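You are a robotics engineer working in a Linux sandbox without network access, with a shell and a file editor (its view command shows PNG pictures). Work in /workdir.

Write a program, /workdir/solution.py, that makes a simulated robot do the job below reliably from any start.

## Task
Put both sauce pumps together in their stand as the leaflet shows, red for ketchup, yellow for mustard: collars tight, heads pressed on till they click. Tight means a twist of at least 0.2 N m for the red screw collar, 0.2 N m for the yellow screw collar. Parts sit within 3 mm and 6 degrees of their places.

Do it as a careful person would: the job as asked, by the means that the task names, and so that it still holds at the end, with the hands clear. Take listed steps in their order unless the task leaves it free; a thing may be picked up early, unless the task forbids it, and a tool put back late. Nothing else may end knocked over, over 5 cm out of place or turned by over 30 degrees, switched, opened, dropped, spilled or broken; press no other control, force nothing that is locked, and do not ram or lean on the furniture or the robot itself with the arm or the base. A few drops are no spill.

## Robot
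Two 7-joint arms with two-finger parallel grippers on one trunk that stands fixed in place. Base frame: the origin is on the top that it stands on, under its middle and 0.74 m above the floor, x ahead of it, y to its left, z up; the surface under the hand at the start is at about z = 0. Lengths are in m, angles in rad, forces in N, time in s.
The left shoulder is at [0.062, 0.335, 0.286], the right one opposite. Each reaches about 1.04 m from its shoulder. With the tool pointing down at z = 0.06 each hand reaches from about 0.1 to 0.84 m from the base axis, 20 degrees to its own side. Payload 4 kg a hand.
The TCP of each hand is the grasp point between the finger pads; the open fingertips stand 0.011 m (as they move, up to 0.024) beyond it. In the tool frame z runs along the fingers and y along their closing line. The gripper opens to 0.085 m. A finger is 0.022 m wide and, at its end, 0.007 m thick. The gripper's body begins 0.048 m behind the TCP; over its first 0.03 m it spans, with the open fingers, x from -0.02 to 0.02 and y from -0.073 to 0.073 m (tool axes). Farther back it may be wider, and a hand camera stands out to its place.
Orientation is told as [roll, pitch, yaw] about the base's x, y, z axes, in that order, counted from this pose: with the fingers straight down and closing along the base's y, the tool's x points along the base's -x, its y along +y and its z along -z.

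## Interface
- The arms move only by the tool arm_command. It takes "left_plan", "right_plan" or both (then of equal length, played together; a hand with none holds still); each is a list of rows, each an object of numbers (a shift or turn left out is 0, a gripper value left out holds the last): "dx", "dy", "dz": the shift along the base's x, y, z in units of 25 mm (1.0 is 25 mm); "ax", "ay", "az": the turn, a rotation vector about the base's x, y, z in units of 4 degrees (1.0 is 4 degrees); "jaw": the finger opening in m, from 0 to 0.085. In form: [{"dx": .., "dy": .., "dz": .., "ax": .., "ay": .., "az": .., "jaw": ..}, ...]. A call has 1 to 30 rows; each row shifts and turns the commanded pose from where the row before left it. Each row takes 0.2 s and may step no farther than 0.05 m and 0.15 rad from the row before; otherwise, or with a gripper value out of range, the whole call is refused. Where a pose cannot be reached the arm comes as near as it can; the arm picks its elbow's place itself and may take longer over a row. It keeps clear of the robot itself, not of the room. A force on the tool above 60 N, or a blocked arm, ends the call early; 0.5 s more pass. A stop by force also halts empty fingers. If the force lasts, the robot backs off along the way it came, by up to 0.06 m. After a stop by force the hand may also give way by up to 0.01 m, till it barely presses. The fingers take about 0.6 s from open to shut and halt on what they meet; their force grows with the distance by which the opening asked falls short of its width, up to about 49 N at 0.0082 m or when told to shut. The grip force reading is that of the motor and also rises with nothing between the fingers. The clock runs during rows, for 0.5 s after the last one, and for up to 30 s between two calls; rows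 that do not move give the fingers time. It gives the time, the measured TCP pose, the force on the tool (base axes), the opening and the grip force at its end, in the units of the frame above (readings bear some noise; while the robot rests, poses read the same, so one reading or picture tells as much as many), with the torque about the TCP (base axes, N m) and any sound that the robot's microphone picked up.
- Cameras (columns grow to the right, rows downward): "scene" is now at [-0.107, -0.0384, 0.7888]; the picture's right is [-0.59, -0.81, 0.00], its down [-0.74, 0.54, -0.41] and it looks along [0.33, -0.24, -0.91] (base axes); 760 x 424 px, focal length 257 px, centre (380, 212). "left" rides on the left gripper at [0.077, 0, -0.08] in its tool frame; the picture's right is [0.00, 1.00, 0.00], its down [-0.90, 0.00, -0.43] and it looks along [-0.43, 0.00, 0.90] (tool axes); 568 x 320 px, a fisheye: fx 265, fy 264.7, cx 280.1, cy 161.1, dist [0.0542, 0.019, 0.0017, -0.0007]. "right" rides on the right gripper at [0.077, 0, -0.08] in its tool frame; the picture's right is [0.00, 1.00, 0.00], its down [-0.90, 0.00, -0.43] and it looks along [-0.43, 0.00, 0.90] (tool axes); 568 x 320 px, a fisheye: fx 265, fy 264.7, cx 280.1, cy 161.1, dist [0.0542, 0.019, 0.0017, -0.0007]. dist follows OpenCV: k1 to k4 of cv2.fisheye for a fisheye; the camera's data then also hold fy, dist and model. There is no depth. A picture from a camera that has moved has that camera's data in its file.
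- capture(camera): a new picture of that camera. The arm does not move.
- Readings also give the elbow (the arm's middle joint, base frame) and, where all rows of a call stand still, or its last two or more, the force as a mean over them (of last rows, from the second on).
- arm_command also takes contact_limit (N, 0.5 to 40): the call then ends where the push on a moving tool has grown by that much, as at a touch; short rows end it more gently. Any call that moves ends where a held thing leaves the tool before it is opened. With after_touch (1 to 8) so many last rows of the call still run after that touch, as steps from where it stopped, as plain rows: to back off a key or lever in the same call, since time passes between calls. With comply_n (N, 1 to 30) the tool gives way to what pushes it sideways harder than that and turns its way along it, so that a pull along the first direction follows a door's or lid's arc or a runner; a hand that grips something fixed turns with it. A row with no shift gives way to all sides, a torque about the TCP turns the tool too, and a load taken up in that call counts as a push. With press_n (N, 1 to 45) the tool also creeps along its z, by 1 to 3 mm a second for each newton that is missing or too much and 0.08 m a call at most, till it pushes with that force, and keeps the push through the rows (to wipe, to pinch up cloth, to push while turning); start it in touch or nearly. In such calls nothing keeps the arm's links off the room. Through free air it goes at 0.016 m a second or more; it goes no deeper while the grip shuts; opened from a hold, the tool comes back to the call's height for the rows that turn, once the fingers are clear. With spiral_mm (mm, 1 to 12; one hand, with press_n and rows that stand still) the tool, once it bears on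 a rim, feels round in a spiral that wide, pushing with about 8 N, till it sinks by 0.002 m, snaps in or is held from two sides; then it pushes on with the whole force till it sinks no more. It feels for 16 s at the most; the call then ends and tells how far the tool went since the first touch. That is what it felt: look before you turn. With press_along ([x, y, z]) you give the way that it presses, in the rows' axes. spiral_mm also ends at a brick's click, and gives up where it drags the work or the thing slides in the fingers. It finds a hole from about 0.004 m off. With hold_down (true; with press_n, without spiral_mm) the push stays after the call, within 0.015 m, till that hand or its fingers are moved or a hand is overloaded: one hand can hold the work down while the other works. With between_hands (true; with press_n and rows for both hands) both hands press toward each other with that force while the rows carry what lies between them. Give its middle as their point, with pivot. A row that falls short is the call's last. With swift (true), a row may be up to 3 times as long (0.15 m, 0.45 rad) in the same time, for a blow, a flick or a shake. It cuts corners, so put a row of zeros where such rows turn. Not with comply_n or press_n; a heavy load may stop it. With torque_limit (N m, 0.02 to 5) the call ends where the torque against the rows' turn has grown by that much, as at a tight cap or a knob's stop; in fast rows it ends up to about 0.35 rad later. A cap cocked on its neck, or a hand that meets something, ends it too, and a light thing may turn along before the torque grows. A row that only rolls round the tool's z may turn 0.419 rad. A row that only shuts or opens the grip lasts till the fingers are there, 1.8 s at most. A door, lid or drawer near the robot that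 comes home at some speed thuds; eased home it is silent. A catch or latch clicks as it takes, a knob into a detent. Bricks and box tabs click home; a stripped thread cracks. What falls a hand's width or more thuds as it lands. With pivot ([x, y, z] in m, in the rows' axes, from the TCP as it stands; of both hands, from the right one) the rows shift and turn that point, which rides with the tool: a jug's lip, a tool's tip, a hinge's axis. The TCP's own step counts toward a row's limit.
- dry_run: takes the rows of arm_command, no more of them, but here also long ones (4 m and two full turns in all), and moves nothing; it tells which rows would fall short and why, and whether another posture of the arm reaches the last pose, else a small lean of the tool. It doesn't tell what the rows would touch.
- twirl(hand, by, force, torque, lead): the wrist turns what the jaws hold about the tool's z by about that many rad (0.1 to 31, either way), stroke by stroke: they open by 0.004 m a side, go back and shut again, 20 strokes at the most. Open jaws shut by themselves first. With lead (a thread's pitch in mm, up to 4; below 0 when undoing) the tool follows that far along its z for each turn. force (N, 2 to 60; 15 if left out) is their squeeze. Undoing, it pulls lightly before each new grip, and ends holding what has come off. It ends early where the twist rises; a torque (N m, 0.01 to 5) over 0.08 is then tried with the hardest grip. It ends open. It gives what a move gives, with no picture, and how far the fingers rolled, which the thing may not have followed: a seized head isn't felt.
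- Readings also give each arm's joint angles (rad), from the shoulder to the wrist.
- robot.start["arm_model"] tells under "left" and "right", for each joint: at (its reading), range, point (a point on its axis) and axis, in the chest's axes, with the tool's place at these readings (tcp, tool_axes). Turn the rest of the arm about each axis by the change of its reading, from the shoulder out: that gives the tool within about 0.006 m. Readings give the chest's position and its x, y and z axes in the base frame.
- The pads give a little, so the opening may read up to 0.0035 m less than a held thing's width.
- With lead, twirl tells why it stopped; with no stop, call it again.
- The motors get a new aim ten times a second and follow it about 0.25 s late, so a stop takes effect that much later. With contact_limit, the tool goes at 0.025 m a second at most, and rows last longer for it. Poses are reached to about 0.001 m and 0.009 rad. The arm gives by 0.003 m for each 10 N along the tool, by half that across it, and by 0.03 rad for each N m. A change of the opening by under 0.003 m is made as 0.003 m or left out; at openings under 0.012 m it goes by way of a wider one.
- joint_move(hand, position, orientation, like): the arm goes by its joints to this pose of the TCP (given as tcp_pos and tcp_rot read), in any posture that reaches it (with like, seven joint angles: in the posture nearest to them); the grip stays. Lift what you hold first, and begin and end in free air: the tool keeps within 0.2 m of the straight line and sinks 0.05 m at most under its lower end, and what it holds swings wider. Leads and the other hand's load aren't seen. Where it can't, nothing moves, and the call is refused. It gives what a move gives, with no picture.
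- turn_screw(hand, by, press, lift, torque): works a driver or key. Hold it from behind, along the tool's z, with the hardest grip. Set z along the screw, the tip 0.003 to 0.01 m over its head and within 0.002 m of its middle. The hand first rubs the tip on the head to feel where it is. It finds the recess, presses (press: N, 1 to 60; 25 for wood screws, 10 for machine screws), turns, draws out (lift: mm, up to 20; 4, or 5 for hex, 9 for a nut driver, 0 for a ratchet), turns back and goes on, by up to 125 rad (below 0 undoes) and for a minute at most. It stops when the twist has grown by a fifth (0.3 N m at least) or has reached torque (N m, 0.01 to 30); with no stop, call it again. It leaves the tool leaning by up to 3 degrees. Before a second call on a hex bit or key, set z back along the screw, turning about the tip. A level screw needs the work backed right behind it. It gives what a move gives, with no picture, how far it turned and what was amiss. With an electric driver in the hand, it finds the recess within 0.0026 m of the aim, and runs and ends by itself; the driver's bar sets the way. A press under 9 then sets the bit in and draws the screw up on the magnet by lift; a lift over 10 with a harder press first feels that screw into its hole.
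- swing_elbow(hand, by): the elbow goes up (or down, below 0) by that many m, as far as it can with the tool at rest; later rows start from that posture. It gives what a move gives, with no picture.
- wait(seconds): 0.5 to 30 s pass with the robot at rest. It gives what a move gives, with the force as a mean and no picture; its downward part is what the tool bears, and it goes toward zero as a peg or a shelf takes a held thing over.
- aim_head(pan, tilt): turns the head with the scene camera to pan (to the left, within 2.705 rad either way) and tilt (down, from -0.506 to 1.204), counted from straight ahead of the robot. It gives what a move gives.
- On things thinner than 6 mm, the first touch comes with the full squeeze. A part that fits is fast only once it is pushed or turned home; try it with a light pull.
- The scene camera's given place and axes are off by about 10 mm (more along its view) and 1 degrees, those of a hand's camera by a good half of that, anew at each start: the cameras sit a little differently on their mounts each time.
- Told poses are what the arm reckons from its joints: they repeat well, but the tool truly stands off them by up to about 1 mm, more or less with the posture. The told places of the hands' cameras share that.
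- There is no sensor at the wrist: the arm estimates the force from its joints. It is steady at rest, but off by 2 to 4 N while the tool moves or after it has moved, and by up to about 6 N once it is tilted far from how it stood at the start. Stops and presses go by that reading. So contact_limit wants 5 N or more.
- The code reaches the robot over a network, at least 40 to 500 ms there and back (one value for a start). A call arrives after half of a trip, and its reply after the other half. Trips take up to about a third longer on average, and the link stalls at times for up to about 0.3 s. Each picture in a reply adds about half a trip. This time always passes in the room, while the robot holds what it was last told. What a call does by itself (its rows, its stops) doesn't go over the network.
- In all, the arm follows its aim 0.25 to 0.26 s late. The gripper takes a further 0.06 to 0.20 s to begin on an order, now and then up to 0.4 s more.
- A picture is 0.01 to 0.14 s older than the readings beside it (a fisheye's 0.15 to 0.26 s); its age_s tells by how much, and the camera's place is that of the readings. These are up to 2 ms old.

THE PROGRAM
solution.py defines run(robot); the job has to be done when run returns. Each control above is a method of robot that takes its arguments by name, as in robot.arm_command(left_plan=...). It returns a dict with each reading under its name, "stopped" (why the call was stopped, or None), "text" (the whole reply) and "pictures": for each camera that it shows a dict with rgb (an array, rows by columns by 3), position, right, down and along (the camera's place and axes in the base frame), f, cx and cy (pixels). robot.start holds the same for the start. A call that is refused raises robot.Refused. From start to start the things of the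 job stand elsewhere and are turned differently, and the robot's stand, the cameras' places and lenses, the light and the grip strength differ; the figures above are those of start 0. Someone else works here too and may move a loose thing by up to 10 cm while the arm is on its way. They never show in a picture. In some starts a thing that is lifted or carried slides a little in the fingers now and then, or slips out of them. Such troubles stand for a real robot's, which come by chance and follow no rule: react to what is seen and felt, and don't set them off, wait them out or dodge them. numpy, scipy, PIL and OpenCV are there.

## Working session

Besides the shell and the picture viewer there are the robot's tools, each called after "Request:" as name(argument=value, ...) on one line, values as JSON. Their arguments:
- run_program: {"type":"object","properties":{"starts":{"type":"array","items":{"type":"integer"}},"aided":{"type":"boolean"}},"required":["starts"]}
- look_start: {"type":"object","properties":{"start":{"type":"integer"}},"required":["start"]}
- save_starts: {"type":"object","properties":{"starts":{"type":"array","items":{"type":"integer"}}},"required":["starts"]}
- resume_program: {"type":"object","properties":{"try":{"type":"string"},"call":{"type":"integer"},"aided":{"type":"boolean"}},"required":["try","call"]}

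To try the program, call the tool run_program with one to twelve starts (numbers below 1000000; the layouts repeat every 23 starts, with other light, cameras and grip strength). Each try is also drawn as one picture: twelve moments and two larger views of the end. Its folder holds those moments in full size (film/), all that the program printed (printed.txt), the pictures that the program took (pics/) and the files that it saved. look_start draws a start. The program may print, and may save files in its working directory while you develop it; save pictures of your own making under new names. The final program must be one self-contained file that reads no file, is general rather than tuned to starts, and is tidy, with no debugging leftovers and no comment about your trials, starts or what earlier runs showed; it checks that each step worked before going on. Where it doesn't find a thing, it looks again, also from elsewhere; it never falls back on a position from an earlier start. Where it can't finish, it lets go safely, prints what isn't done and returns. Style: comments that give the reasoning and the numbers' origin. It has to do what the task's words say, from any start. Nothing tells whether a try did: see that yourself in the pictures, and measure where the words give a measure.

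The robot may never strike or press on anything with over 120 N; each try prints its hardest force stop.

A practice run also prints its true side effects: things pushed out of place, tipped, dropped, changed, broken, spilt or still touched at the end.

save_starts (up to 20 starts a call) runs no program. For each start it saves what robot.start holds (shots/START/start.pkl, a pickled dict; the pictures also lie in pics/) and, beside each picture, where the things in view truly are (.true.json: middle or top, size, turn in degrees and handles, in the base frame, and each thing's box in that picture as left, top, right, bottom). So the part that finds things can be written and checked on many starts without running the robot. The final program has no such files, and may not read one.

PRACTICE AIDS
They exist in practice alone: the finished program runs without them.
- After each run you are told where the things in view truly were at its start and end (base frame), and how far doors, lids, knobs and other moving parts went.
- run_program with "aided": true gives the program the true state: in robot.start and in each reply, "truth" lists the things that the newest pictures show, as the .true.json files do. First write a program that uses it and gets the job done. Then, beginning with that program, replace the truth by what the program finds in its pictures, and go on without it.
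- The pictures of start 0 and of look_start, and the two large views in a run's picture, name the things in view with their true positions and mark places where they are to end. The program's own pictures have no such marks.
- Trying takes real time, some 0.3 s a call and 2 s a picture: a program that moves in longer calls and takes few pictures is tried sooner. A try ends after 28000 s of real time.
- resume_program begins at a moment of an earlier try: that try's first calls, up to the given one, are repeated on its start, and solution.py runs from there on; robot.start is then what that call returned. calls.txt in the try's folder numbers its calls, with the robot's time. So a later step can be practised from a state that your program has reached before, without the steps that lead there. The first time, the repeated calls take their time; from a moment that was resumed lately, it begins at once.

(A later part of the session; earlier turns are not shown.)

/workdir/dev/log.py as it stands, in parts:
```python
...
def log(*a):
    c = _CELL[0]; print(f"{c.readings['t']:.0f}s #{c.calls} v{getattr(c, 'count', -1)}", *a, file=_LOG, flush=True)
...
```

Request:
run_program(starts=[92,93,97,101,102,104,105,107,108,110,112,114], aided=true)

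```text
start 92: the program ran to its end; ended at 1672 s after 964 calls; force stops 0; side effects: none; picture: runs/018_start92/film.png
truly, at the start (base frame, m): sauce jar middle [0.066, -0.161, 0.05], turned -20.0 degrees; red jar lid middle [0.207, -0.29, 0.013], turned 89.0 degrees; pump barrel middle [0.529, -0.284, 0.057], turned -83.0 degrees; valve ball middle [0.33, -0.11, 0.027], turned 15.0 degrees; pump spring middle [0.266, 0.001, 0.009], turned -5.0 degrees; red plunger middle [0.466, -0.03, 0.033], turned -17.0 degrees; sauce jar middle [0.955, -0.11, 0.05], turned -165.0 degrees; yellow jar lid middle [0.922, -0.297, 0.013], turned 79.0 degrees; pump barrel middle [1.05, -0.125, 0.057], turned 43.0 degrees; pump spring middle [0.586, -0.273, 0.02], turned -169.0 degrees; yellow plunger middle [0.789, -0.361, 0.033], turned -121.0 degrees; red screw collar middle [0.419, -0.121, 0.015], turned 98.0 degrees; red pump head middle [0.362, -0.288, 0.015], turned 175.0 degrees; yellow screw collar middle [0.554, -0.048, 0.012], turned 71.0 degrees; yellow pump head middle [0.762, -0.209, 0.015], turned 124.0 degrees; leaflet middle [0.418, 0.161, 0.133], turned -20.0 degrees
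truly, at the end (base frame, m): sauce jar middle [0.601, -0.15, 0.056], turned -180.0 degrees; red jar lid middle [0.498, -0.149, 0.112], turned 179.0 degrees; pump barrel middle [0.498, -0.149, 0.07], turned -56.0 degrees; valve ball middle [0.601, -0.151, 0.073], turned -166.0 degrees; pump spring middle [0.6, -0.152, 0.089], turned 28.0 degrees; red plunger middle [0.498, -0.149, 0.142], turned -39.0 degrees; sauce jar middle [0.498, -0.149, 0.056], turned -180.0 degrees; yellow jar lid middle [0.601, -0.151, 0.112], turned -1.0 degrees; pump barrel middle [0.601, -0.151, 0.07], turned -12.0 degrees; pump spring middle [0.497, -0.149, 0.089], turned -159.0 degrees; yellow plunger middle [0.601, -0.151, 0.142], turned -164.0 degrees; red screw collar middle [0.498, -0.149, 0.125], turned 77.0 degrees; red pump head middle [0.498, -0.18, 0.179], turned 2.0 degrees; yellow screw collar middle [0.601, -0.151, 0.125], turned 33.0 degrees; yellow pump head middle [0.6, -0.182, 0.177], turned -1.0 degrees
yellow jar: the jar does not go into its place
yellow jar: the jar does not go into its place
yellow jar: the yellow head is not where it was
red pump: done
yellow pump: done

start 93: the program ran to its end; ended at 1863 s after 1011 calls; force stops 0; side effects: none; picture: runs/018_start93/film.png
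truly, at the start (base frame, m): sauce jar middle [0.839, -0.235, 0.05], turned 135.0 degrees; red jar lid middle [0.724, -0.135, 0.013], turned -154.0 degrees; pump barrel middle [0.39, -0.186, 0.057], turned 110.0 degrees; valve ball middle [0.617, -0.248, 0.027], turned 122.0 degrees; pump spring middle [0.728, -0.026, 0.02], turned 81.0 degrees; red plunger middle [0.362, -0.105, 0.008], turned -48.0 degrees; sauce jar middle [0.121, 0.138, 0.05], turned -168.0 degrees; yellow jar lid middle [0.201, 0.298, 0.013], turned 126.0 degrees; pump barrel middle [0.511, -0.063, 0.063], turned 126.0 degrees; valve ball middle [0.355, 0.038, 0.027], turned 150.0 degrees; pump spring middle [0.302, 0.231, 0.02], turned 49.0 degrees; yellow plunger middle [0.591, 0.074, 0.033], turned 135.0 degrees; red screw collar middle [0.819, -0.372, 0.012], turned 20.0 degrees; red pump head middle [0.645, 0.002, 0.015], turned 154.0 degrees; yellow screw collar middle [0.418, 0.188, 0.012], turned 109.0 degrees; yellow pump head middle [0.535, 0.128, 0.015], turned -67.0 degrees
truly, at the end (base frame, m): sauce jar middle [0.532, -0.108, 0.056], turned 135.0 degrees; red jar lid middle [0.532, -0.108, 0.112], turned 134.0 degrees; red plunger middle [0.531, -0.108, 0.142], turned -136.0 degrees; sauce jar middle [0.459, -0.033, 0.056], turned 135.0 degrees; yellow jar lid middle [0.459, -0.033, 0.112], turned 134.0 degrees; yellow plunger middle [0.459, -0.033, 0.142], turned 117.0 degrees; red screw collar middle [0.532, -0.108, 0.125], turned 74.0 degrees; red pump head middle [0.553, -0.086, 0.18], turned 135.0 degrees; yellow screw collar middle [0.459, -0.033, 0.125], turned 65.0 degrees; yellow pump head middle [0.48, -0.01, 0.178], turned 137.0 degrees
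red jar: the jar does not go into its place
red barrel: the barrel is not where it was
red ball: the ball is not where it was
red pump: done
yellow pump: done

start 97: the program ran to its end; ended at 1408 s after 836 calls; force stops 0; side effects: none; picture: runs/018_start97/film.png
truly, at the start (base frame, m): sauce jar middle [0.814, -0.325, 0.05], turned -166.0 degrees; red jar lid middle [0.867, -0.197, 0.013], turned -53.0 degrees; pump barrel middle [0.6, 0.035, 0.057], turned -113.0 degrees; valve ball middle [0.552, -0.3, 0.027], turned 126.0 degrees; pump spring middle [0.721, -0.031, 0.02], turned 169.0 degrees; red plunger middle [0.666, -0.156, 0.033], turned -63.0 degrees; sauce jar middle [0.158, 0.14, 0.05], turned 103.0 degrees; yellow jar lid middle [0.246, 0.359, 0.013], turned 171.0 degrees; pump barrel middle [0.222, 0.028, 0.057], turned 142.0 degrees; valve ball middle [0.376, 0.061, 0.027], turned 129.0 degrees; pump spring middle [0.528, 0.169, 0.02], turned 84.0 degrees; yellow plunger middle [0.405, -0.016, 0.039], turned -107.0 degrees; red screw collar middle [0.609, -0.122, 0.019], turned -11.0 degrees; red pump head middle [0.672, -0.283, 0.015], turned 13.0 degrees; yellow screw collar middle [0.275, 0.228, 0.012], turned 177.0 degrees; yellow pump head middle [0.406, 0.201, 0.015], turned -16.0 degrees
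truly, at the end (base frame, m): sauce jar middle [0.458, -0.034, 0.056], turned -45.0 degrees; red jar lid middle [0.531, -0.108, 0.112], turned -45.0 degrees; pump barrel middle [0.531, -0.108, 0.07], turned -125.0 degrees; pump spring middle [0.531, -0.108, 0.089], turned 134.0 degrees; red plunger middle [0.531, -0.108, 0.142], turned -37.0 degrees; sauce jar middle [0.531, -0.108, 0.056], turned -44.0 degrees; yellow jar lid middle [0.458, -0.034, 0.112], turned 134.0 degrees; pump barrel middle [0.458, -0.034, 0.07], turned 114.0 degrees; valve ball middle [0.531, -0.108, 0.073], turned 111.0 degrees; pump spring middle [0.458, -0.034, 0.089], turned 71.0 degrees; yellow plunger middle [0.458, -0.034, 0.142], turned -98.0 degrees; red screw collar middle [0.531, -0.108, 0.125], turned -21.0 degrees; red pump head middle [0.553, -0.086, 0.179], turned 135.0 degrees; yellow screw collar middle [0.458, -0.034, 0.125], turned 126.0 degrees; yellow pump head middle [0.479, -0.012, 0.179], turned 136.0 degrees
red pump: done
yellow pump: done

start 101: the program ran to its end; ended at 1925 s after 1053 calls; force stops 0; side effects: none; picture: runs/018_start101/film.png
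truly, at the start (base frame, m): sauce jar middle [0.696, -0.413, 0.05], turned 121.0 degrees; red jar lid middle [0.828, -0.33, 0.013], turned 37.0 degrees; pump barrel middle [0.515, -0.043, 0.06], turned -92.0 degrees; valve ball middle [0.612, -0.182, 0.027], turned 131.0 degrees; pump spring middle [0.474, -0.257, 0.02], turned 178.0 degrees; red plunger middle [0.597, 0.033, 0.033], turned 60.0 degrees; sauce jar middle [0.159, 0.249, 0.05], turned 165.0 degrees; yellow jar lid middle [0.374, 0.285, 0.013], turned 104.0 degrees; pump barrel middle [0.286, -0.058, 0.057], turned -134.0 degrees; valve ball middle [0.338, 0.11, 0.027], turned 133.0 degrees; pump spring middle [0.299, 0.18, 0.03], turned -59.0 degrees; yellow plunger middle [0.549, 0.18, 0.033], turned 150.0 degrees; red screw collar middle [0.697, -0.073, 0.012], turned -179.0 degrees; red pump head middle [0.795, -0.207, 0.015], turned -65.0 degrees; yellow screw collar middle [0.442, 0.196, 0.012], turned -55.0 degrees; yellow pump head middle [0.532, 0.077, 0.015], turned -44.0 degrees
truly, at the end (base frame, m): sauce jar middle [0.531, -0.108, 0.056], turned 135.0 degrees; red jar lid middle [0.531, -0.108, 0.112], turned 134.0 degrees; red plunger middle [0.53, -0.108, 0.142], turned 45.0 degrees; sauce jar middle [0.458, -0.032, 0.056], turned 135.0 degrees; yellow jar lid middle [0.459, -0.032, 0.112], turned 134.0 degrees; yellow plunger middle [0.459, -0.032, 0.142], turned 114.0 degrees; red screw collar middle [0.531, -0.108, 0.125], turned 128.0 degrees; red pump head middle [0.552, -0.086, 0.18], turned 135.0 degrees; yellow screw collar middle [0.459, -0.032, 0.125], turned -96.0 degrees; yellow pump head middle [0.481, -0.01, 0.177], turned 135.0 degrees
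yellow jar: joint_move was refused: it found no way there; nothing moved
yellow jar: the jar slipped out of the fingers
yellow jar: the left arm was stopped: stopped in row 1 (right hand): the held thing left the tool; the commanded pose is now the measured one
red lid: the red lid slipped out of the fingers
red pump: done
yellow pump: done

start 102: the program ran to its end; ended at 1153 s after 657 calls; force stops 0; side effects: none; picture: runs/018_start102/film.png
truly, at the start (base frame, m): sauce jar middle [0.779, -0.167, 0.05], turned 146.0 degrees; red jar lid middle [0.915, -0.384, 0.013], turned -144.0 degrees; pump barrel middle [0.8, -0.344, 0.057], turned -71.0 degrees; valve ball middle [0.635, -0.175, 0.027], turned 132.0 degrees; pump spring middle [0.521, -0.262, 0.02], turned -85.0 degrees; red plunger middle [0.573, -0.092, 0.039], turned 38.0 degrees; sauce jar middle [0.138, -0.071, 0.05], turned 77.0 degrees; yellow jar lid middle [0.191, 0.271, 0.013], turned 91.0 degrees; pump barrel middle [0.494, -0.075, 0.063], turned -91.0 degrees; valve ball middle [0.321, 0.077, 0.027], turned 133.0 degrees; pump spring middle [0.345, -0.111, 0.02], turned -68.0 degrees; yellow plunger middle [0.381, 0.267, 0.033], turned -74.0 degrees; red screw collar middle [0.665, -0.046, 0.012], turned -23.0 degrees; red pump head middle [0.565, 0.077, 0.015], turned -73.0 degrees; yellow screw collar middle [0.374, -0.029, 0.016], turned -122.0 degrees; yellow pump head middle [0.425, 0.153, 0.015], turned -133.0 degrees
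truly, at the end (base frame, m): sauce jar middle [0.532, -0.107, 0.056], turned 136.0 degrees; red jar lid middle [0.533, -0.107, 0.112], turned -46.0 degrees; pump barrel middle [0.833, -0.534, 0.013], turned -26.0 degrees; pump spring middle [0.521, -0.262, 0.02], turned -85.0 degrees; sauce jar middle [0.459, -0.034, 0.056], turned -45.0 degrees; yellow jar lid middle [0.459, -0.033, 0.112], turned 134.0 degrees; yellow plunger middle [0.381, 0.267, 0.033], turned -74.0 degrees; red screw collar middle [0.533, -0.107, 0.125], turned -23.0 degrees; red pump head middle [0.554, -0.085, 0.18], turned 135.0 degrees; yellow screw collar middle [0.374, -0.029, 0.016], turned -122.0 degrees; yellow pump head middle [0.425, 0.153, 0.015], turned -133.0 degrees
yellow barrel: the barrel is not where it was
yellow barrel: no hand can move the barrel
yellow barrel: no hand can move the barrel
yellow barrel: no hand can move the barrel
yellow barrel: no hand can move the barrel
yellow barrel: no hand can move the barrel
red plunger: the red plunger is not where it was
red pump: done
yellow pump: not done: barrel, ball, spring, plunger, collar, head

start 104: the program ran to its end; ended at 1287 s after 815 calls; force stops 0; side effects: none; picture: runs/018_start104/film.png
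truly, at the start (base frame, m): sauce jar middle [0.207, -0.357, 0.05], turned -152.0 degrees; red jar lid middle [0.589, -0.53, 0.013], turned 160.0 degrees; pump barrel middle [0.586, -0.387, 0.057], turned 49.0 degrees; valve ball middle [0.413, -0.243, 0.027], turned 86.0 degrees; pump spring middle [0.421, -0.433, 0.02], turned -87.0 degrees; red plunger middle [0.317, -0.077, 0.033], turned -74.0 degrees; sauce jar middle [0.319, 0.356, 0.05], turned -4.0 degrees; yellow jar lid middle [0.57, 0.403, 0.013], turned 142.0 degrees; pump barrel middle [0.354, 0.166, 0.057], turned -23.0 degrees; valve ball middle [0.533, 0.128, 0.027], turned 96.0 degrees; pump spring middle [0.445, 0.272, 0.009], turned 7.0 degrees; yellow plunger middle [0.334, 0.072, 0.033], turned -68.0 degrees; red screw collar middle [0.331, -0.156, 0.012], turned -116.0 degrees; red pump head middle [0.557, -0.288, 0.015], turned 121.0 degrees; yellow screw collar middle [0.461, -0.097, 0.018], turned 123.0 degrees; yellow pump head middle [0.62, 0.097, 0.015], turned 27.0 degrees
truly, at the end (base frame, m): sauce jar middle [0.449, -0.102, 0.056], turned -89.0 degrees; red jar lid middle [0.449, -0.102, 0.112], turned -90.0 degrees; sauce jar middle [0.451, 0.002, 0.056], turned -89.0 degrees; yellow jar lid middle [0.451, 0.002, 0.112], turned 90.0 degrees; yellow plunger middle [0.45, 0.002, 0.142], turned -92.0 degrees; red screw collar middle [0.449, -0.102, 0.125], turned -128.0 degrees; red pump head middle [0.48, -0.102, 0.179], turned 91.0 degrees; yellow screw collar middle [0.451, 0.002, 0.125], turned 109.0 degrees; yellow pump head middle [0.481, 0.002, 0.178], turned 90.0 degrees
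red jar: the fingers met something on their way to the yellow collar
red pump: done
yellow pump: done

start 105: the program ran to its end; ended at 735 s after 401 calls; force stops 0; side effects: none; picture: runs/018_start105/film.png
truly, at the start (base frame, m): sauce jar middle [0.028, -0.11, 0.05], turned 107.0 degrees; red jar lid middle [-0.042, -0.213, 0.013], turned 100.0 degrees; pump barrel middle [0.287, -0.085, 0.023], turned 121.0 degrees; valve ball middle [0.26, -0.116, 0.027], turned 2.0 degrees; pump spring middle [0.349, -0.288, 0.02], turned -49.0 degrees; red plunger middle [0.254, 0.011, 0.033], turned -56.0 degrees; sauce jar middle [0.882, -0.054, 0.05], turned -165.0 degrees; yellow jar lid middle [0.908, -0.181, 0.013], turned 105.0 degrees; pump barrel middle [0.538, -0.02, 0.057], turned -99.0 degrees; pump spring middle [0.556, -0.25, 0.02], turned -90.0 degrees; yellow plunger middle [0.468, -0.289, 0.033], turned 143.0 degrees; red screw collar middle [0.211, -0.151, 0.019], turned -107.0 degrees; red pump head middle [0.193, -0.291, 0.015], turned 77.0 degrees; yellow screw collar middle [0.694, -0.027, 0.012], turned 180.0 degrees; yellow pump head middle [0.725, -0.298, 0.015], turned -138.0 degrees; leaflet middle [0.373, 0.156, 0.133], turned 0.0 degrees
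truly, at the end (base frame, m): sauce jar middle [0.398, -0.149, 0.056], turned 0.0 degrees; red jar lid middle [0.398, -0.149, 0.112], turned -1.0 degrees; pump barrel middle [0.305, -0.095, 0.022], turned 116.0 degrees; valve ball middle [0.267, -0.129, 0.027], turned -171.0 degrees; pump spring middle [0.349, -0.288, 0.02], turned -49.0 degrees; red plunger middle [0.254, 0.011, 0.033], turned -56.0 degrees; sauce jar middle [0.501, -0.15, 0.056], turned -180.0 degrees; yellow jar lid middle [0.501, -0.15, 0.112], turned 1.0 degrees; pump barrel middle [0.398, -0.149, 0.071], turned -106.0 degrees; valve ball middle [0.67, -0.168, 0.027], turned 4.0 degrees; pump spring middle [0.556, -0.25, 0.02], turned -90.0 degrees; yellow plunger middle [0.468, -0.289, 0.033], turned 143.0 degrees; red screw collar middle [0.215, -0.161, 0.019], turned -112.0 degrees; red pump head middle [0.193, -0.291, 0.015], turned 77.0 degrees; yellow screw collar middle [0.694, -0.027, 0.012], turned 180.0 degrees; yellow pump head middle [0.725, -0.298, 0.015], turned -138.0 degrees
yellow lid: the yellow lid is not where it was
yellow barrel: no hand can move the barrel
yellow barrel: no hand can move the barrel
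yellow barrel: no hand can move the barrel
yellow barrel: no hand can move the barrel
yellow barrel: no hand can move the barrel
yellow barrel: no hand can move the barrel
red ball: the fingers met something on their way to the ball
red ball: the fingers met something on their way to the ball
red ball: the fingers met something on their way to the ball
red ball: the fingers met something on their way to the ball
red ball: the fingers met something on their way to the ball
red ball: the fingers met something on their way to the ball
red pump: not done: ball, spring, plunger, collar, head
yellow pump: not done: barrel, ball, spring, plunger, collar, head

start 107: the program ran to its end; ended at 1643 s after 907 calls; force stops 0; side effects: none; picture: runs/018_start107/film.png
truly, at the start (base frame, m): sauce jar middle [0.747, -0.413, 0.05], turned 3.0 degrees; red jar lid middle [0.923, -0.347, 0.013], turned -142.0 degrees; pump barrel middle [0.824, -0.168, 0.057], turned -114.0 degrees; valve ball middle [0.608, -0.236, 0.027], turned 115.0 degrees; pump spring middle [0.593, -0.11, 0.026], turned 42.0 degrees; red plunger middle [0.789, -0.11, 0.033], turned -112.0 degrees; sauce jar middle [0.112, 0.175, 0.05], turned -11.0 degrees; yellow jar lid middle [0.392, 0.246, 0.013], turned -10.0 degrees; pump barrel middle [0.496, 0.174, 0.057], turned -134.0 degrees; valve ball middle [0.341, 0.11, 0.027], turned 137.0 degrees; pump spring middle [0.243, -0.018, 0.02], turned -143.0 degrees; yellow plunger middle [0.556, 0.033, 0.033], turned 103.0 degrees; red screw collar middle [0.459, -0.211, 0.012], turned 148.0 degrees; red pump head middle [0.712, -0.056, 0.015], turned -180.0 degrees; yellow screw collar middle [0.192, 0.259, 0.012],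 turned -176.0 degrees; yellow pump head middle [0.267, 0.333, 0.015], turned 43.0 degrees
truly, at the end (base frame, m): sauce jar middle [0.532, -0.107, 0.056], turned 136.0 degrees; red jar lid middle [0.532, -0.107, 0.112], turned 136.0 degrees; pump barrel middle [0.457, -0.035, 0.071], turned -136.0 degrees; valve ball middle [0.532, -0.107, 0.073], turned 136.0 degrees; pump spring middle [0.531, -0.107, 0.089], turned 50.0 degrees; red plunger middle [0.532, -0.107, 0.142], turned -155.0 degrees; sauce jar middle [0.457, -0.035, 0.056], turned 135.0 degrees; yellow jar lid middle [0.457, -0.035, 0.112], turned -46.0 degrees; pump barrel middle [0.532, -0.107, 0.071], turned -138.0 degrees; valve ball middle [0.457, -0.035, 0.073], turned 60.0 degrees; pump spring middle [0.457, -0.034, 0.089], turned -165.0 degrees; yellow plunger middle [0.457, -0.035, 0.142], turned 109.0 degrees; red screw collar middle [0.532, -0.107, 0.125], turned 151.0 degrees; red pump head middle [0.552, -0.085, 0.18], turned 137.0 degrees; yellow screw collar middle [0.457, -0.035, 0.125], turned 156.0 degrees; yellow pump head middle [0.478, -0.014, 0.18], turned 135.0 degrees
red jar: the jar is not where it was
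red pump: done
yellow pump: done

start 108: the program ran to its end; ended at 1472 s after 900 calls; force stops 0; side effects: none; picture: runs/018_start108/film.png
truly, at the start (base frame, m): sauce jar middle [0.696, -0.433, 0.05], turned 65.0 degrees; red jar lid middle [0.859, -0.194, 0.013], turned 107.0 degrees; pump barrel middle [0.648, -0.046, 0.057], turned 148.0 degrees; valve ball middle [0.681, -0.194, 0.027], turned 145.0 degrees; pump spring middle [0.47, -0.337, 0.02], turned -15.0 degrees; red plunger middle [0.597, -0.011, 0.008], turned 136.0 degrees; sauce jar middle [0.075, 0.158, 0.05], turned 39.0 degrees; yellow jar lid middle [0.315, 0.25, 0.013], turned 12.0 degrees; pump barrel middle [0.549, -0.162, 0.063], turned 47.0 degrees; valve ball middle [0.314, 0.016, 0.027], turned 133.0 degrees; pump spring middle [0.316, 0.412, 0.02], turned -173.0 degrees; yellow plunger middle [0.418, -0.151, 0.033], turned 29.0 degrees; red screw collar middle [0.46, -0.247, 0.012], turned 19.0 degrees; red pump head middle [0.735, -0.084, 0.015], turned -19.0 degrees; yellow screw collar middle [0.448, 0.068, 0.015], turned -38.0 degrees; yellow pump head middle [0.478, 0.165, 0.015], turned 0.0 degrees
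truly, at the end (base frame, m): sauce jar middle [0.532, -0.108, 0.056], turned -45.0 degrees; red jar lid middle [0.532, -0.108, 0.112], turned 134.0 degrees; red plunger middle [0.533, -0.108, 0.142], turned 136.0 degrees; sauce jar middle [0.458, -0.034, 0.056], turned -45.0 degrees; yellow jar lid middle [0.458, -0.034, 0.112], turned -46.0 degrees; yellow plunger middle [0.458, -0.034, 0.142], turned 19.0 degrees; red screw collar middle [0.532, -0.108, 0.125], turned 8.0 degrees; red pump head middle [0.555, -0.086, 0.177], turned 134.0 degrees; yellow screw collar middle [0.458, -0.034, 0.125], turned -41.0 degrees; yellow pump head middle [0.479, -0.012, 0.18], turned 135.0 degrees
red pump: done
yellow pump: done

start 110: the program ran to its end; ended at 1661 s after 835 calls; force stops 0; side effects: none; picture: runs/018_start110/film.png
truly, at the start (base frame, m): sauce jar middle [0.812, -0.369, 0.05], turned 180.0 degrees; red jar lid middle [0.701, 0.0, 0.013], turned 58.0 degrees; pump barrel middle [0.649, -0.427, 0.057], turned 7.0 degrees; valve ball middle [0.66, -0.164, 0.027], turned 133.0 degrees; pump spring middle [0.79, -0.088, 0.02], turned -78.0 degrees; red plunger middle [0.465, -0.212, 0.033], turned 76.0 degrees; sauce jar middle [0.365, 0.297, 0.05], turned -114.0 degrees; yellow jar lid middle [0.174, 0.261, 0.013], turned 143.0 degrees; pump barrel middle [0.374, -0.133, 0.057], turned -35.0 degrees; valve ball middle [0.375, 0.128, 0.027], turned 168.0 degrees; pump spring middle [0.481, -0.034, 0.026], turned -62.0 degrees; yellow plunger middle [0.466, 0.161, 0.033], turned 76.0 degrees; red screw collar middle [0.63, -0.054, 0.012], turned -76.0 degrees; red pump head middle [0.539, -0.416, 0.015], turned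 -31.0 degrees; yellow screw collar middle [0.231, -0.001, 0.012], turned 29.0 degrees; yellow pump head middle [0.565, 0.122, 0.015], turned -80.0 degrees
truly, at the end (base frame, m): sauce jar middle [0.459, -0.034, 0.056], turned -44.0 degrees; red jar lid middle [0.532, -0.108, 0.112], turned -45.0 degrees; red plunger middle [0.532, -0.108, 0.142], turned 82.0 degrees; sauce jar middle [0.532, -0.108, 0.056], turned 136.0 degrees; yellow jar lid middle [0.459, -0.034, 0.112], turned -44.0 degrees; yellow plunger middle [0.459, -0.033, 0.142], turned 53.0 degrees; red screw collar middle [0.532, -0.108, 0.125], turned -87.0 degrees; red pump head middle [0.554, -0.087, 0.178], turned 134.0 degrees; yellow screw collar middle [0.459, -0.034, 0.125], turned -1.0 degrees; yellow pump head middle [0.479, -0.01, 0.177], turned 138.0 degrees
red pump: done
yellow pump: done

start 112: the program ran to its end; ended at 653 s after 350 calls; force stops 0; side effects: sauce lid yellow is still touched; picture: runs/018_start112/film.png
truly, at the start (base frame, m): sauce jar middle [1.016, 0.037, 0.05], turned 108.0 degrees; red jar lid middle [1.031, 0.203, 0.013], turned -168.0 degrees; pump barrel middle [0.637, 0.017, 0.057], turned -149.0 degrees; pump spring middle [0.714, 0.229, 0.02], turned 74.0 degrees; red plunger middle [0.728, 0.286, 0.033], turned -115.0 degrees; sauce jar middle [0.119, 0.057, 0.05], turned -174.0 degrees; yellow jar lid middle [0.202, 0.33, 0.013], turned 144.0 degrees; pump barrel middle [0.367, -0.019, 0.057], turned -54.0 degrees; valve ball middle [0.328, 0.154, 0.027], turned 147.0 degrees; pump spring middle [0.078, 0.212, 0.02], turned -52.0 degrees; yellow plunger middle [0.393, 0.214, 0.033], turned 0.0 degrees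; red screw collar middle [0.684, 0.119, 0.015], turned -167.0 degrees; red pump head middle [0.558, 0.031, 0.015], turned -154.0 degrees; yellow screw collar middle [0.403, 0.312, 0.012], turned -103.0 degrees; yellow pump head middle [0.529, 0.265, 0.015], turned 123.0 degrees; leaflet middle [0.683, -0.156, 0.133], turned -177.0 degrees
truly, at the end (base frame, m): sauce jar middle [0.498, 0.15, 0.056], turned 180.0 degrees; red jar lid middle [0.601, 0.15, 0.112], turned 180.0 degrees; pump barrel middle [0.637, 0.017, 0.057], turned -149.0 degrees; valve ball middle [0.802, 0.185, 0.027], turned 169.0 degrees; pump spring middle [0.714, 0.229, 0.02], turned 74.0 degrees; red plunger middle [0.728, 0.286, 0.033], turned -115.0 degrees; sauce jar middle [0.601, 0.15, 0.056], turned 0.0 degrees; yellow jar lid middle [0.202, 0.33, 0.23], turned 144.0 degrees; pump barrel middle [0.367, -0.019, 0.057], turned -54.0 degrees; valve ball middle [0.328, 0.154, 0.027], turned 147.0 degrees; pump spring middle [0.078, 0.212, 0.02], turned -52.0 degrees; yellow plunger middle [0.393, 0.214, 0.033], turned 0.0 degrees; red screw collar middle [0.684, 0.119, 0.015], turned -167.0 degrees; red pump head middle [0.558, 0.031, 0.015], turned -154.0 degrees; yellow screw collar middle [0.403, 0.312, 0.012], turned -103.0 degrees; yellow pump head middle [0.529, 0.265, 0.015], turned 123.0 degrees
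yellow lid: the yellow lid can't be put there as it is held
yellow lid: the yellow lid can't be put there as it is held
yellow lid: the yellow lid can't be put there as it is held
yellow lid: the yellow lid can't be put there as it is held
yellow lid: the yellow lid can't be put there as it is held
yellow lid: the yellow lid can't be put there as it is held
red barrel: the yellow lid can't be put there as it is held
red barrel: the yellow lid can't be put there as it is held
red barrel: the yellow lid can't be put there as it is held
red barrel: the yellow lid can't be put there as it is held
red barrel: the yellow lid can't be put there as it is held
red barrel: the yellow lid can't be put there as it is held
the yellow lid can't be put there as it is held
red pump: not done: barrel, ball, spring, plunger, collar, head
yellow pump: not done: lid, barrel, ball, spring, plunger, collar, head

start 114: the program ran to its end; ended at 2077 s after 1089 calls; force stops 0; side effects: none; picture: runs/018_start114/film.png
truly, at the start (base frame, m): sauce jar middle [0.843, -0.345, 0.05], turned 121.0 degrees; red jar lid middle [0.926, -0.259, 0.013], turned 39.0 degrees; pump barrel middle [0.548, -0.212, 0.057], turned -157.0 degrees; valve ball middle [0.635, -0.221, 0.027], turned 142.0 degrees; pump spring middle [0.689, -0.092, 0.02], turned 86.0 degrees; red plunger middle [0.465, -0.114, 0.039], turned -162.0 degrees; sauce jar middle [0.069, 0.203, 0.05], turned 38.0 degrees; yellow jar lid middle [0.512, 0.131, 0.013], turned -84.0 degrees; pump barrel middle [0.384, -0.169, 0.057], turned -69.0 degrees; valve ball middle [0.352, 0.079, 0.027], turned 130.0 degrees; pump spring middle [0.323, 0.219, 0.02], turned -69.0 degrees; yellow plunger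 middle [0.303, -0.049, 0.033], turned -1.0 degrees; red screw collar middle [0.746, -0.126, 0.012], turned 6.0 degrees; red pump head middle [0.602, -0.371, 0.015], turned 48.0 degrees; yellow screw collar middle [0.246, -0.01, 0.012], turned -137.0 degrees; yellow pump head middle [0.583, -0.005, 0.015], turned 76.0 degrees
truly, at the end (base frame, m): sauce jar middle [0.531, -0.107, 0.056], turned 135.0 degrees; red jar lid middle [0.531, -0.107, 0.112], turned -46.0 degrees; pump barrel middle [0.459, -0.032, 0.071], turned -126.0 degrees; valve ball middle [0.53, -0.106, 0.073], turned 75.0 degrees; pump spring middle [0.53, -0.107, 0.089], turned 93.0 degrees; red plunger middle [0.53, -0.107, 0.142], turned -146.0 degrees; sauce jar middle [0.458, -0.032, 0.056], turned -45.0 degrees; yellow jar lid middle [0.459, -0.032, 0.112], turned -46.0 degrees; pump barrel middle [0.53, -0.106, 0.07], turned -80.0 degrees; valve ball middle [0.459, -0.032, 0.073], turned 140.0 degrees; pump spring middle [0.458, -0.032, 0.089], turned -76.0 degrees; red screw collar middle [0.531, -0.107, 0.125], turned 37.0 degrees; red pump head middle [0.551, -0.085, 0.18], turned 135.0 degrees; yellow screw collar middle [0.459, -0.032, 0.125], turned -173.0 degrees; yellow pump head middle [0.48, -0.012, 0.18], turned 134.0 degrees
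red jar: the jar does not go into its place
red jar: the jar lies otherwise than it seemed from afar
yellow jar: no clear way for the right arm
red lid: the red lid slipped out of the fingers
red pump: done
yellow pump: done
```

```bash
cd /workdir
for s in 93 101 107 108 110; do echo "--- $s"; awk '/===== red head/{p=1} p' runs/018_start$s/log.txt | grep -E "=====|push|lower|inspect|TROUBLE|press|over_pump" | grep -v arm_command | cut -d' ' -f4- | sed -E 's/ M\[[^]]*\]//; s/ cpu.*//' | cut -c1-130; done
```

```text
--- 93
===== red head
   push 27 F[-1.5 0.8 0.2] moved [1.5 0.3 -2.0] F [-3.2 -0.1 20.9]
  lower True from [-0.5 -0.5 17.5][-0.2 -0.0 -0.2] to [1.2 0.2 3.6] F [-2.1 0.0 20.9]
  inspect red head [-0.3 -1.0 3.7][-0.8 0.3 0.6] err[-0.3 1.4 -0.9] tilt 0.8/2 yaw 135.6/135.0
  inspect red head [-0.5 -1.2 3.9][-1.0 -0.2 0.3] err[0.1 1.2 -0.7] tilt 1.0/2 yaw 135.3/135.0
  pressed snap
  inspect red head [-0.0 0.1 -0.6][-2.8 0.3 0.4] err[0.3 0.3 -1.2] tilt 2.9/3 yaw 135.4/135.0
===== yellow head
   push 27 F[1.4 -0.6 3.1] moved [1.1 -0.8 -4.6] F [-0.8 1.3 17.2]
  lower True from [-1.1 0.6 17.1][0.1 0.2 0.2] to [0.9 -0.7 0.6] F [1.2 -0.5 16.4]
  inspect yellow head [-0.4 -0.1 0.4][0.5 0.4 2.9] err[-0.1 -1.0 0.1] tilt 0.7/1 yaw 137.9/137.0
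--- 101
===== red head
   push 16 F[-0.8 0.0 1.1] moved [0.7 0.3 -4.8] F [-2.1 0.3 9.6]
   push 27 F[-2.1 0.3 9.6] moved [0.5 0.4 -1.8] F [-3.6 -0.5 23.2]
  lower True from [0.6 -0.8 17.1][-0.0 -0.2 -0.2] to [1.2 0.3 3.8] F [-1.1 0.5 22.1]
  inspect red head [-1.0 -1.3 4.3][-3.4 0.1 -0.0] err[-0.6 -0.9 -0.1] tilt 3.4/4 yaw 134.9/135.0
  inspect red head [-1.0 -1.8 4.4][-2.9 0.2 0.1] err[-0.3 -0.3 -0.2] tilt 2.9/4 yaw 135.1/135.0
  pressed snap
  inspect red head [-0.0 -0.6 0.5][-3.7 0.3 -0.1] err[0.2 -0.7 -0.6] tilt 3.7/4 yaw 134.9/135.0
 over_pump red head
  inspect red head [0.2 -0.2 0.4][-2.1 0.2 -0.2] err[1.1 -0.6 -0.6] tilt 2.1/3 yaw 134.8/135.0
===== yellow head
   push 16 F[-1.0 0.7 1.3] moved [0.3 0.2 0.0] F [-2.5 -0.1 15.3]
   push 16 spiral_mm F[-2.5 -0.1 15.3] moved [1.3 3.5 -4.6] F [-5.8 -2.9 5.9]
   push 27 F[-2.3 0.2 3.7] moved [1.8 1.3 -2.0] F [-4.9 -1.4 23.3]
  lower True from [0.0 -0.5 17.5][0.1 -0.1 -0.0] to [2.3 2.5 3.9] F [0.5 4.2 20.3]
  inspect yellow head [-1.3 -0.6 4.1][6.4 1.3 0.5] err[-0.2 -1.6 0.5] tilt 6.5/7 yaw 135.4/135.0
  inspect yellow head [-1.5 -0.6 3.8][6.5 1.8 0.9] err[-0.3 -1.5 0.1] tilt 6.7/7 yaw 135.9/135.0
  pressed snap
  inspect yellow head [-1.2 -0.3 0.6][4.5 1.7 0.6] err[0.1 -1.0 0.1] tilt 4.8/5 yaw 135.6/135.0
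 over_pump yellow head
  inspect yellow head [-0.7 -0.8 0.4][2.2 0.9 0.6] err[-0.1 -0.8 0.1] tilt 2.3/2 yaw 135.6/135.0
--- 107
===== red head
   push 16 F[-3.6 0.8 5.0] moved [0.1 0.6 -2.1] F [-3.4 0.8 13.2]
   push 16 spiral_mm F[-3.4 0.8 13.2] moved [-1.0 0.2 -5.2] F [-2.5 1.2 3.6]
   push 27 F[-2.5 1.2 3.6] moved [1.1 0.3 -3.8] F [-4.9 -0.6 19.9]
  lower True from [-0.2 -0.1 17.3][-0.2 0.2 0.2] to [-0.5 1.0 0.2] F [-3.9 0.8 19.1]
  inspect red head [1.5 0.5 0.6][-3.4 1.5 -2.8] err[-0.5 -0.4 0.3] tilt 3.7/4 yaw 132.1/133.0
 over_pump red head
  inspect red head [1.8 1.8 0.4][-0.2 0.8 -1.5] err[1.7 -0.1 -1.6] tilt 0.8/3 yaw 133.5/136.0
 over_pump red head
  inspect red head [1.6 0.9 0.3][0.1 1.1 -0.8] err[1.2 -0.3 -1.8] tilt 1.1/3 yaw 134.1/137.0
===== yellow head
   push 16 F[-1.8 2.6 4.6] moved [-0.1 0.2 -0.2] F [-1.4 0.2 15.2]
   push 16 spiral_mm F[-1.4 0.2 15.2] moved [3.8 4.3 -8.0] F [-1.1 3.3 4.8]
   push 27 F[2.1 3.9 3.0] moved [0.1 0.5 -2.0] F [-2.3 2.8 24.1]
  lower True from [-0.2 0.1 16.8][0.0 0.1 0.1] to [1.0 0.4 5.1] F [0.2 3.2 21.3]
  inspect yellow head [-0.4 0.3 1.1][-3.4 -0.9 0.3] err[1.6 1.0 -0.1] tilt 3.6/4 yaw 135.3/135.0
 over_pump yellow head
  inspect yellow head [-0.4 0.7 1.2][-1.0 -0.2 -0.2] err[1.8 1.2 -0.3] tilt 1.0/2 yaw 134.8/135.0
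--- 108
===== red head
   push 16 F[-0.3 1.1 2.4] moved [0.2 0.3 -0.1] F [-1.2 1.7 16.1]
   push 16 spiral_mm F[-1.2 1.7 16.1] moved [2.0 3.4 -6.8] F [-0.1 1.0 2.2]
   push 27 F[1.4 3.0 2.4] moved [0.8 0.2 -1.7] F [-0.6 1.7 23.1]
  lower True from [0.4 0.2 17.4][0.3 -0.1 0.2] to [1.5 1.3 6.4] F [0.6 3.4 22.8]
  inspect red head [0.6 1.3 4.0][1.9 0.3 -0.8] err[1.1 -1.0 -0.2] tilt 1.9/4 yaw 134.2/136.0
  inspect red head [0.4 1.3 3.7][4.0 0.3 2.0] err[0.6 0.2 -1.6] tilt 4.1/4 yaw 137.0/136.0
  pressed snap
  inspect red head [0.3 0.3 -0.7][3.6 -0.3 2.3] err[0.2 -0.1 -0.8] tilt 3.6/4 yaw 137.3/136.0
 over_pump red head
  inspect red head [0.4 -0.7 -0.2][1.7 -0.0 -0.5] err[-0.4 0.3 -0.3] tilt 1.7/2 yaw 134.5/134.0
===== yellow head
   push 27 F[0.4 0.1 2.3] moved [0.8 1.2 -1.5] F [0.0 -0.1 22.4]
  lower True from [-0.4 0.3 17.0][0.1 0.0 -0.0] to [1.1 0.9 3.8] F [1.4 1.3 22.2]
  inspect yellow head [0.6 -0.8 4.8][-0.2 -0.1 0.5] err[-0.4 -1.0 -0.2] tilt 0.2/1 yaw 135.5/135.0
  inspect yellow head [0.8 -0.7 3.7][-0.7 -0.6 0.6] err[-0.7 -1.1 -1.0] tilt 1.0/1 yaw 135.6/135.0
  pressed snap
  inspect yellow head [0.6 -0.7 0.3][-2.6 -0.1 0.5] err[0.0 -1.5 -0.5] tilt 2.6/3 yaw 135.5/135.0
--- 110
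===== red head
   push 27 F[0.9 0.5 4.0] moved [1.0 0.5 -5.3] F [-2.4 0.8 17.0]
  lower True from [0.8 0.2 16.1][-0.1 0.1 0.1] to [0.3 0.7 0.7] F [0.2 1.9 16.1]
  inspect red head [0.0 -0.5 -0.3][0.3 1.1 -1.8] err[-0.5 -1.0 -0.6] tilt 1.2/2 yaw 133.2/134.0
===== yellow head
   push 27 F[-1.7 0.2 3.1] moved [0.4 -0.4 -1.7] F [-3.8 3.3 22.0]
  lower True from [-0.4 -0.7 17.1][0.2 -0.1 -0.3] to [0.5 -0.1 1.8] F [-2.2 0.8 18.6]
  inspect yellow head [-0.3 -0.7 2.1][0.9 -0.4 1.5] err[0.1 -0.8 -0.5] tilt 1.0/1 yaw 136.5/137.0
  pressed snap
  inspect yellow head [0.7 -0.3 1.5][2.4 1.0 2.6] err[-0.4 -1.4 1.1] tilt 2.6/3 yaw 137.6/138.0
```

```bash
cd /workdir && cat > dev/show.sh <<'EOF'
#!/bin/bash
# show.sh RUN_startS 'from-pattern' N [grep -v pattern]
awk -v pat="$2" '$0~pat{p=1} p' /workdir/runs/$1/log.txt | grep -vE "${4:-XXXX}" | head -$3 | cut -d' ' -f2- | sed -E "s/ M\[[^]]*\]//; s/ cpu.*//; s/STOP l changed by as much as was asked/STOP/; s/ HEARD None//; s/'press_along': \[0, 0, -1\],? ?//; s/arm_command/ac/" | cut -c1-${W:-150}
EOF
chmod +x dev/show.sh; echo 112; dev/show.sh 018_start112 "===== yellow lid" 12; echo 102; dev/show.sh 018_start102 "===== red barrel" 40 "review|load|host|lower|inspect|bore" | head -14;  dev/show.sh 018_start102 "===== yellow barrel" 8; echo 105; dev/show.sh 018_start105 "===== red ball" 12
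```

```text
112
#302 v63 ===== yellow lid
#302 v63  take yellow lid right [201 330 13] lean 0 cost 6 grip 1 open 56
#313 v64   review yellow lid True 0.94/184 moved [0.3 -0.7 -0.1] err[-0.3 -0.3 -0.5] tilt 0.0/0 yaw 143.7/144.0
#316 v65   review yellow lid True 0.78/184 moved [-0.1 -0.0 0.0] err[-0.4 -0.3 -0.5] tilt 0.0/0 yaw 143.8/144.0
#320 v66   review yellow lid True 0.74/162 moved [0.0 0.1 -0.0] err[-0.4 -0.2 -0.5] tilt 0.0/0 yaw 143.7/144.0
#326 v67   load 0.82/103 moved [0.8 -0.3 -0.1] [-0.5 -9.2 -1.0] err[0.7 -0.2 0.1] tilt 9.2/0 yaw 144.7/144.0
#326 v67  taken, gap [35.5]
#326 v67 TROUBLE the yellow lid can't be put there as it is held
#328 v67 TROUBLE the yellow lid can't be put there as it is held
#330 v67 TROUBLE the yellow lid can't be put there as it is held
#332 v67 TROUBLE the yellow lid can't be put there as it is held
#334 v67 TROUBLE the yellow lid can't be put there as it is held
102
#310 v68 ===== red barrel
#310 v68  take barrel right [593 -212 66] lean 0 cost 0 grip 0 open 54
#326 v72  taken, gap [34.0]
#326 v72  leave barrel at red lid [532 -107 14] lean 0 drop 7
#350 v77 ===== yellow barrel
#350 v77  take barrel right [799 -344 56] lean 15 cost 1 grip 2 open 54
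#353 v78 TROUBLE the barrel is not where it was
#355 v78 ===== yellow barrel
#367 v82 gather 1 wanted; lost barrel
#381 v86 gather 1 wanted; lost | barrel [973 -506 13] 86
#381 v86 TROUBLE no hand can move the barrel
#383 v86 ===== yellow barrel
#383 v86 TROUBLE no hand can move the barrel
#385 v86 ===== yellow barrel
#350 v77 ===== yellow barrel
#350 v77  take barrel right [799 -344 56] lean 15 cost 1 grip 2 open 54
#353 v78   review barrel False 0.00/44 moved [0.0 0.0 0.0] err[-34.0 190.4 43.5] tilt 0.0/86
#353 v78 TROUBLE the barrel is not where it was
#355 v78 ===== yellow barrel
#367 v82 gather 1 wanted; lost barrel
#381 v86 gather 1 wanted; lost | barrel [973 -506 13] 86
#381 v86 TROUBLE no hand can move the barrel
105
#334 v70 ===== red ball
#334 v70  take ball right [261 -116 27] lean 0 cost 0 grip 0 open 32
#337 v71   review ball True 0.59/12 moved [-0.2 -0.8 0.0] err[0.5 -0.8 -0.1] tilt 0.0/4
#340 v72   review ball True 0.82/20 moved [-1.3 0.8 0.0] err[-0.8 -0.0 -0.1] tilt 0.0/4
#342 v72     ac {'contact_limit': 8} STOP  changed by as much as was asked [-0.1 1.3 3.8]
#342 v72 TROUBLE the fingers met something on their way to the ball
#344 v72 ===== red ball
#344 v72  take ball right [259 -116 27] lean 0 cost 0 grip 0 open 32
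#348 v73   review ball True 0.58/12 moved [1.6 -0.6 -0.0] err[0.8 -0.6 -0.1] tilt 0.0/4
#351 v74   review ball True 0.69/20 moved [-1.5 0.5 -0.0] err[-0.7 -0.2 -0.1] tilt 0.0/4
#353 v74     ac {'contact_limit': 8} STOP  changed by as much as was asked [0.1 -0.7 2.0]
#353 v74 TROUBLE the fingers met something on their way to the ball
```

```bash
cd /workdir && echo 92; dev/show.sh 018_start92 "===== yellow jar" 34 "review|taken" 
```

```text
92
#125 v31 ===== yellow jar
#125 v31  take jar right [65 -162 50] lean 30 cost 12 grip 5 open 78
#144 v35   load 0.80/73 moved [-2.1 -0.1 -1.7] [-0.4 -5.0 1.1] err[0.8 3.9 0.6] tilt 5.0/0 yaw -21.7/-20.0
#144 v35  leave jar at stand [602 -150 6] lean 35 drop 0
#149 v36   load 0.75/84 moved [-0.3 0.2 -0.1] [-0.1 0.4 -0.2] err[1.5 -3.4 1.0] tilt 0.3/5 yaw -179.7/-179.0
#149 v36   host stand 0.80/27 moved [1.6 -0.7 -0.3] 0.2 
#152 v37   load 0.76/84 moved [0.3 0.3 0.0] [-0.1 0.5 -0.6] err[1.0 -3.4 0.9] tilt 0.8/5 yaw -179.2/-179.0
#152 v37   host stand 0.73/39 moved [1.1 -0.5 -0.4] 0.2 
#155 v37     ac {'contact_limit': 7} STOP  changed by as much as was asked [-0.3 -0.2 0.2]
#156 v37    push 10 spiral_mm F[-0.3 -0.2 0.2] moved [3.4 -2.2 -4.8] F [-7.1 1.3 7.0]
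#158 v37    push 10 spiral_mm F[-3.3 -0.9 5.9] moved [-4.5 -0.4 -1.0] F [-1.8 -6.0 8.8]
#159 v37   lower False from [-0.4 0.0 59.0][-0.0 -0.1 -0.1] to [-1.0 -1.2 46.2] F [-2.8 -7.3 9.8]
#162 v38   load 0.82/81 moved [1.1 0.3 -3.5] [0.2 1.1 -0.6] err[2.2 -7.6 4.2] tilt 1.3/9 yaw -179.4/-179.0
#162 v38   host stand 0.75/31 moved [1.3 -0.4 -0.3] 0.1 
#167 v38     ac {'contact_limit': 7} STOP  changed by as much as was asked [-1.5 -1.4 0.3]
#168 v38    push 10 spiral_mm F[-1.5 -1.4 0.3] moved [-0.7 3.4 -1.3] F [-1.0 -0.8 5.2]
#169 v38   lower False from [-0.8 0.5 53.6][0.1 -0.0 0.1] to [-1.0 2.0 50.0] F [0.5 -0.2 6.4]
#172 v39   load 0.78/81 moved [-0.2 0.0 0.0] [0.0 0.3 0.1] err[1.9 -8.5 3.6] tilt 0.5/9 yaw 179.9/-180.0
#172 v39   host stand 0.85/41 moved [1.2 -0.6 -0.3] 0.1 
#175 v39     ac {'contact_limit': 7} STOP  changed by as much as was asked [-0.5 -0.9 -0.5]
#176 v39    push 10 spiral_mm F[-0.5 -0.9 -0.5] moved [0.1 10.8 0.8] F [1.8 -4.1 9.1]
#177 v39   lower False from [-0.4 0.4 54.2][-0.5 0.1 -0.1] to [-0.5 3.9 50.3] F [5.1 0.8 5.1]
#180 v40   load 0.75/80 moved [-0.1 0.1 0.1] [0.0 0.6 -0.1] err[1.7 -8.7 3.6] tilt 0.4/10 yaw -179.7/-179.0
#180 v40   host stand 0.85/41 moved [1.1 -0.4 -0.4] 0.2 
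#185 v40     ac {'contact_limit': 7} STOP  changed by as much as was asked [0.1 0.1 0.8]
#186 v40     ac {'press_n': 10, 'spiral_mm': 8.5} STOP again, or is held from two sides [-0.4 -1.6 2.7]
#186 v40    push 10 spiral_mm F[0.1 0.1 0.8] moved [-0.7 -14.2 -12.0] F [-0.4 -1.6 2.7]
#188 v40     ac {'press_n': 10, 'spiral_mm': 8.5} STOP again, or is held from two sides [-2.1 0.0 -1.7]
#188 v40    push 10 spiral_mm F[-2.3 -8.1 5.8] moved [-1.3 -18.2 -15.5] F [-2.1 0.0 -1.7]
#189 v40   lower False from [-0.1 0.7 55.0][0.0 0.3 0.3] to [1.0 -10.6 33.5] F [-7.2 -16.2 14.2]
#189 v40 TROUBLE the jar does not go into its place
#191 v40  leave jar at jar [700 -300 0] lean 32 drop 0
#195 v41   load 0.80/83 moved [2.5 0.0 3.9] [-0.7 6.5 0.6] err[-1.1 -4.2 1.0] tilt 6.4/11 yaw 133.8/135.0
#195 v41   host jar 0.21/40 moved [0.0 0.0 0.0] 0.0 err[-4.0 -7.0 -22.0] tilt 0.0/11 yaw 135.0/135.0
```

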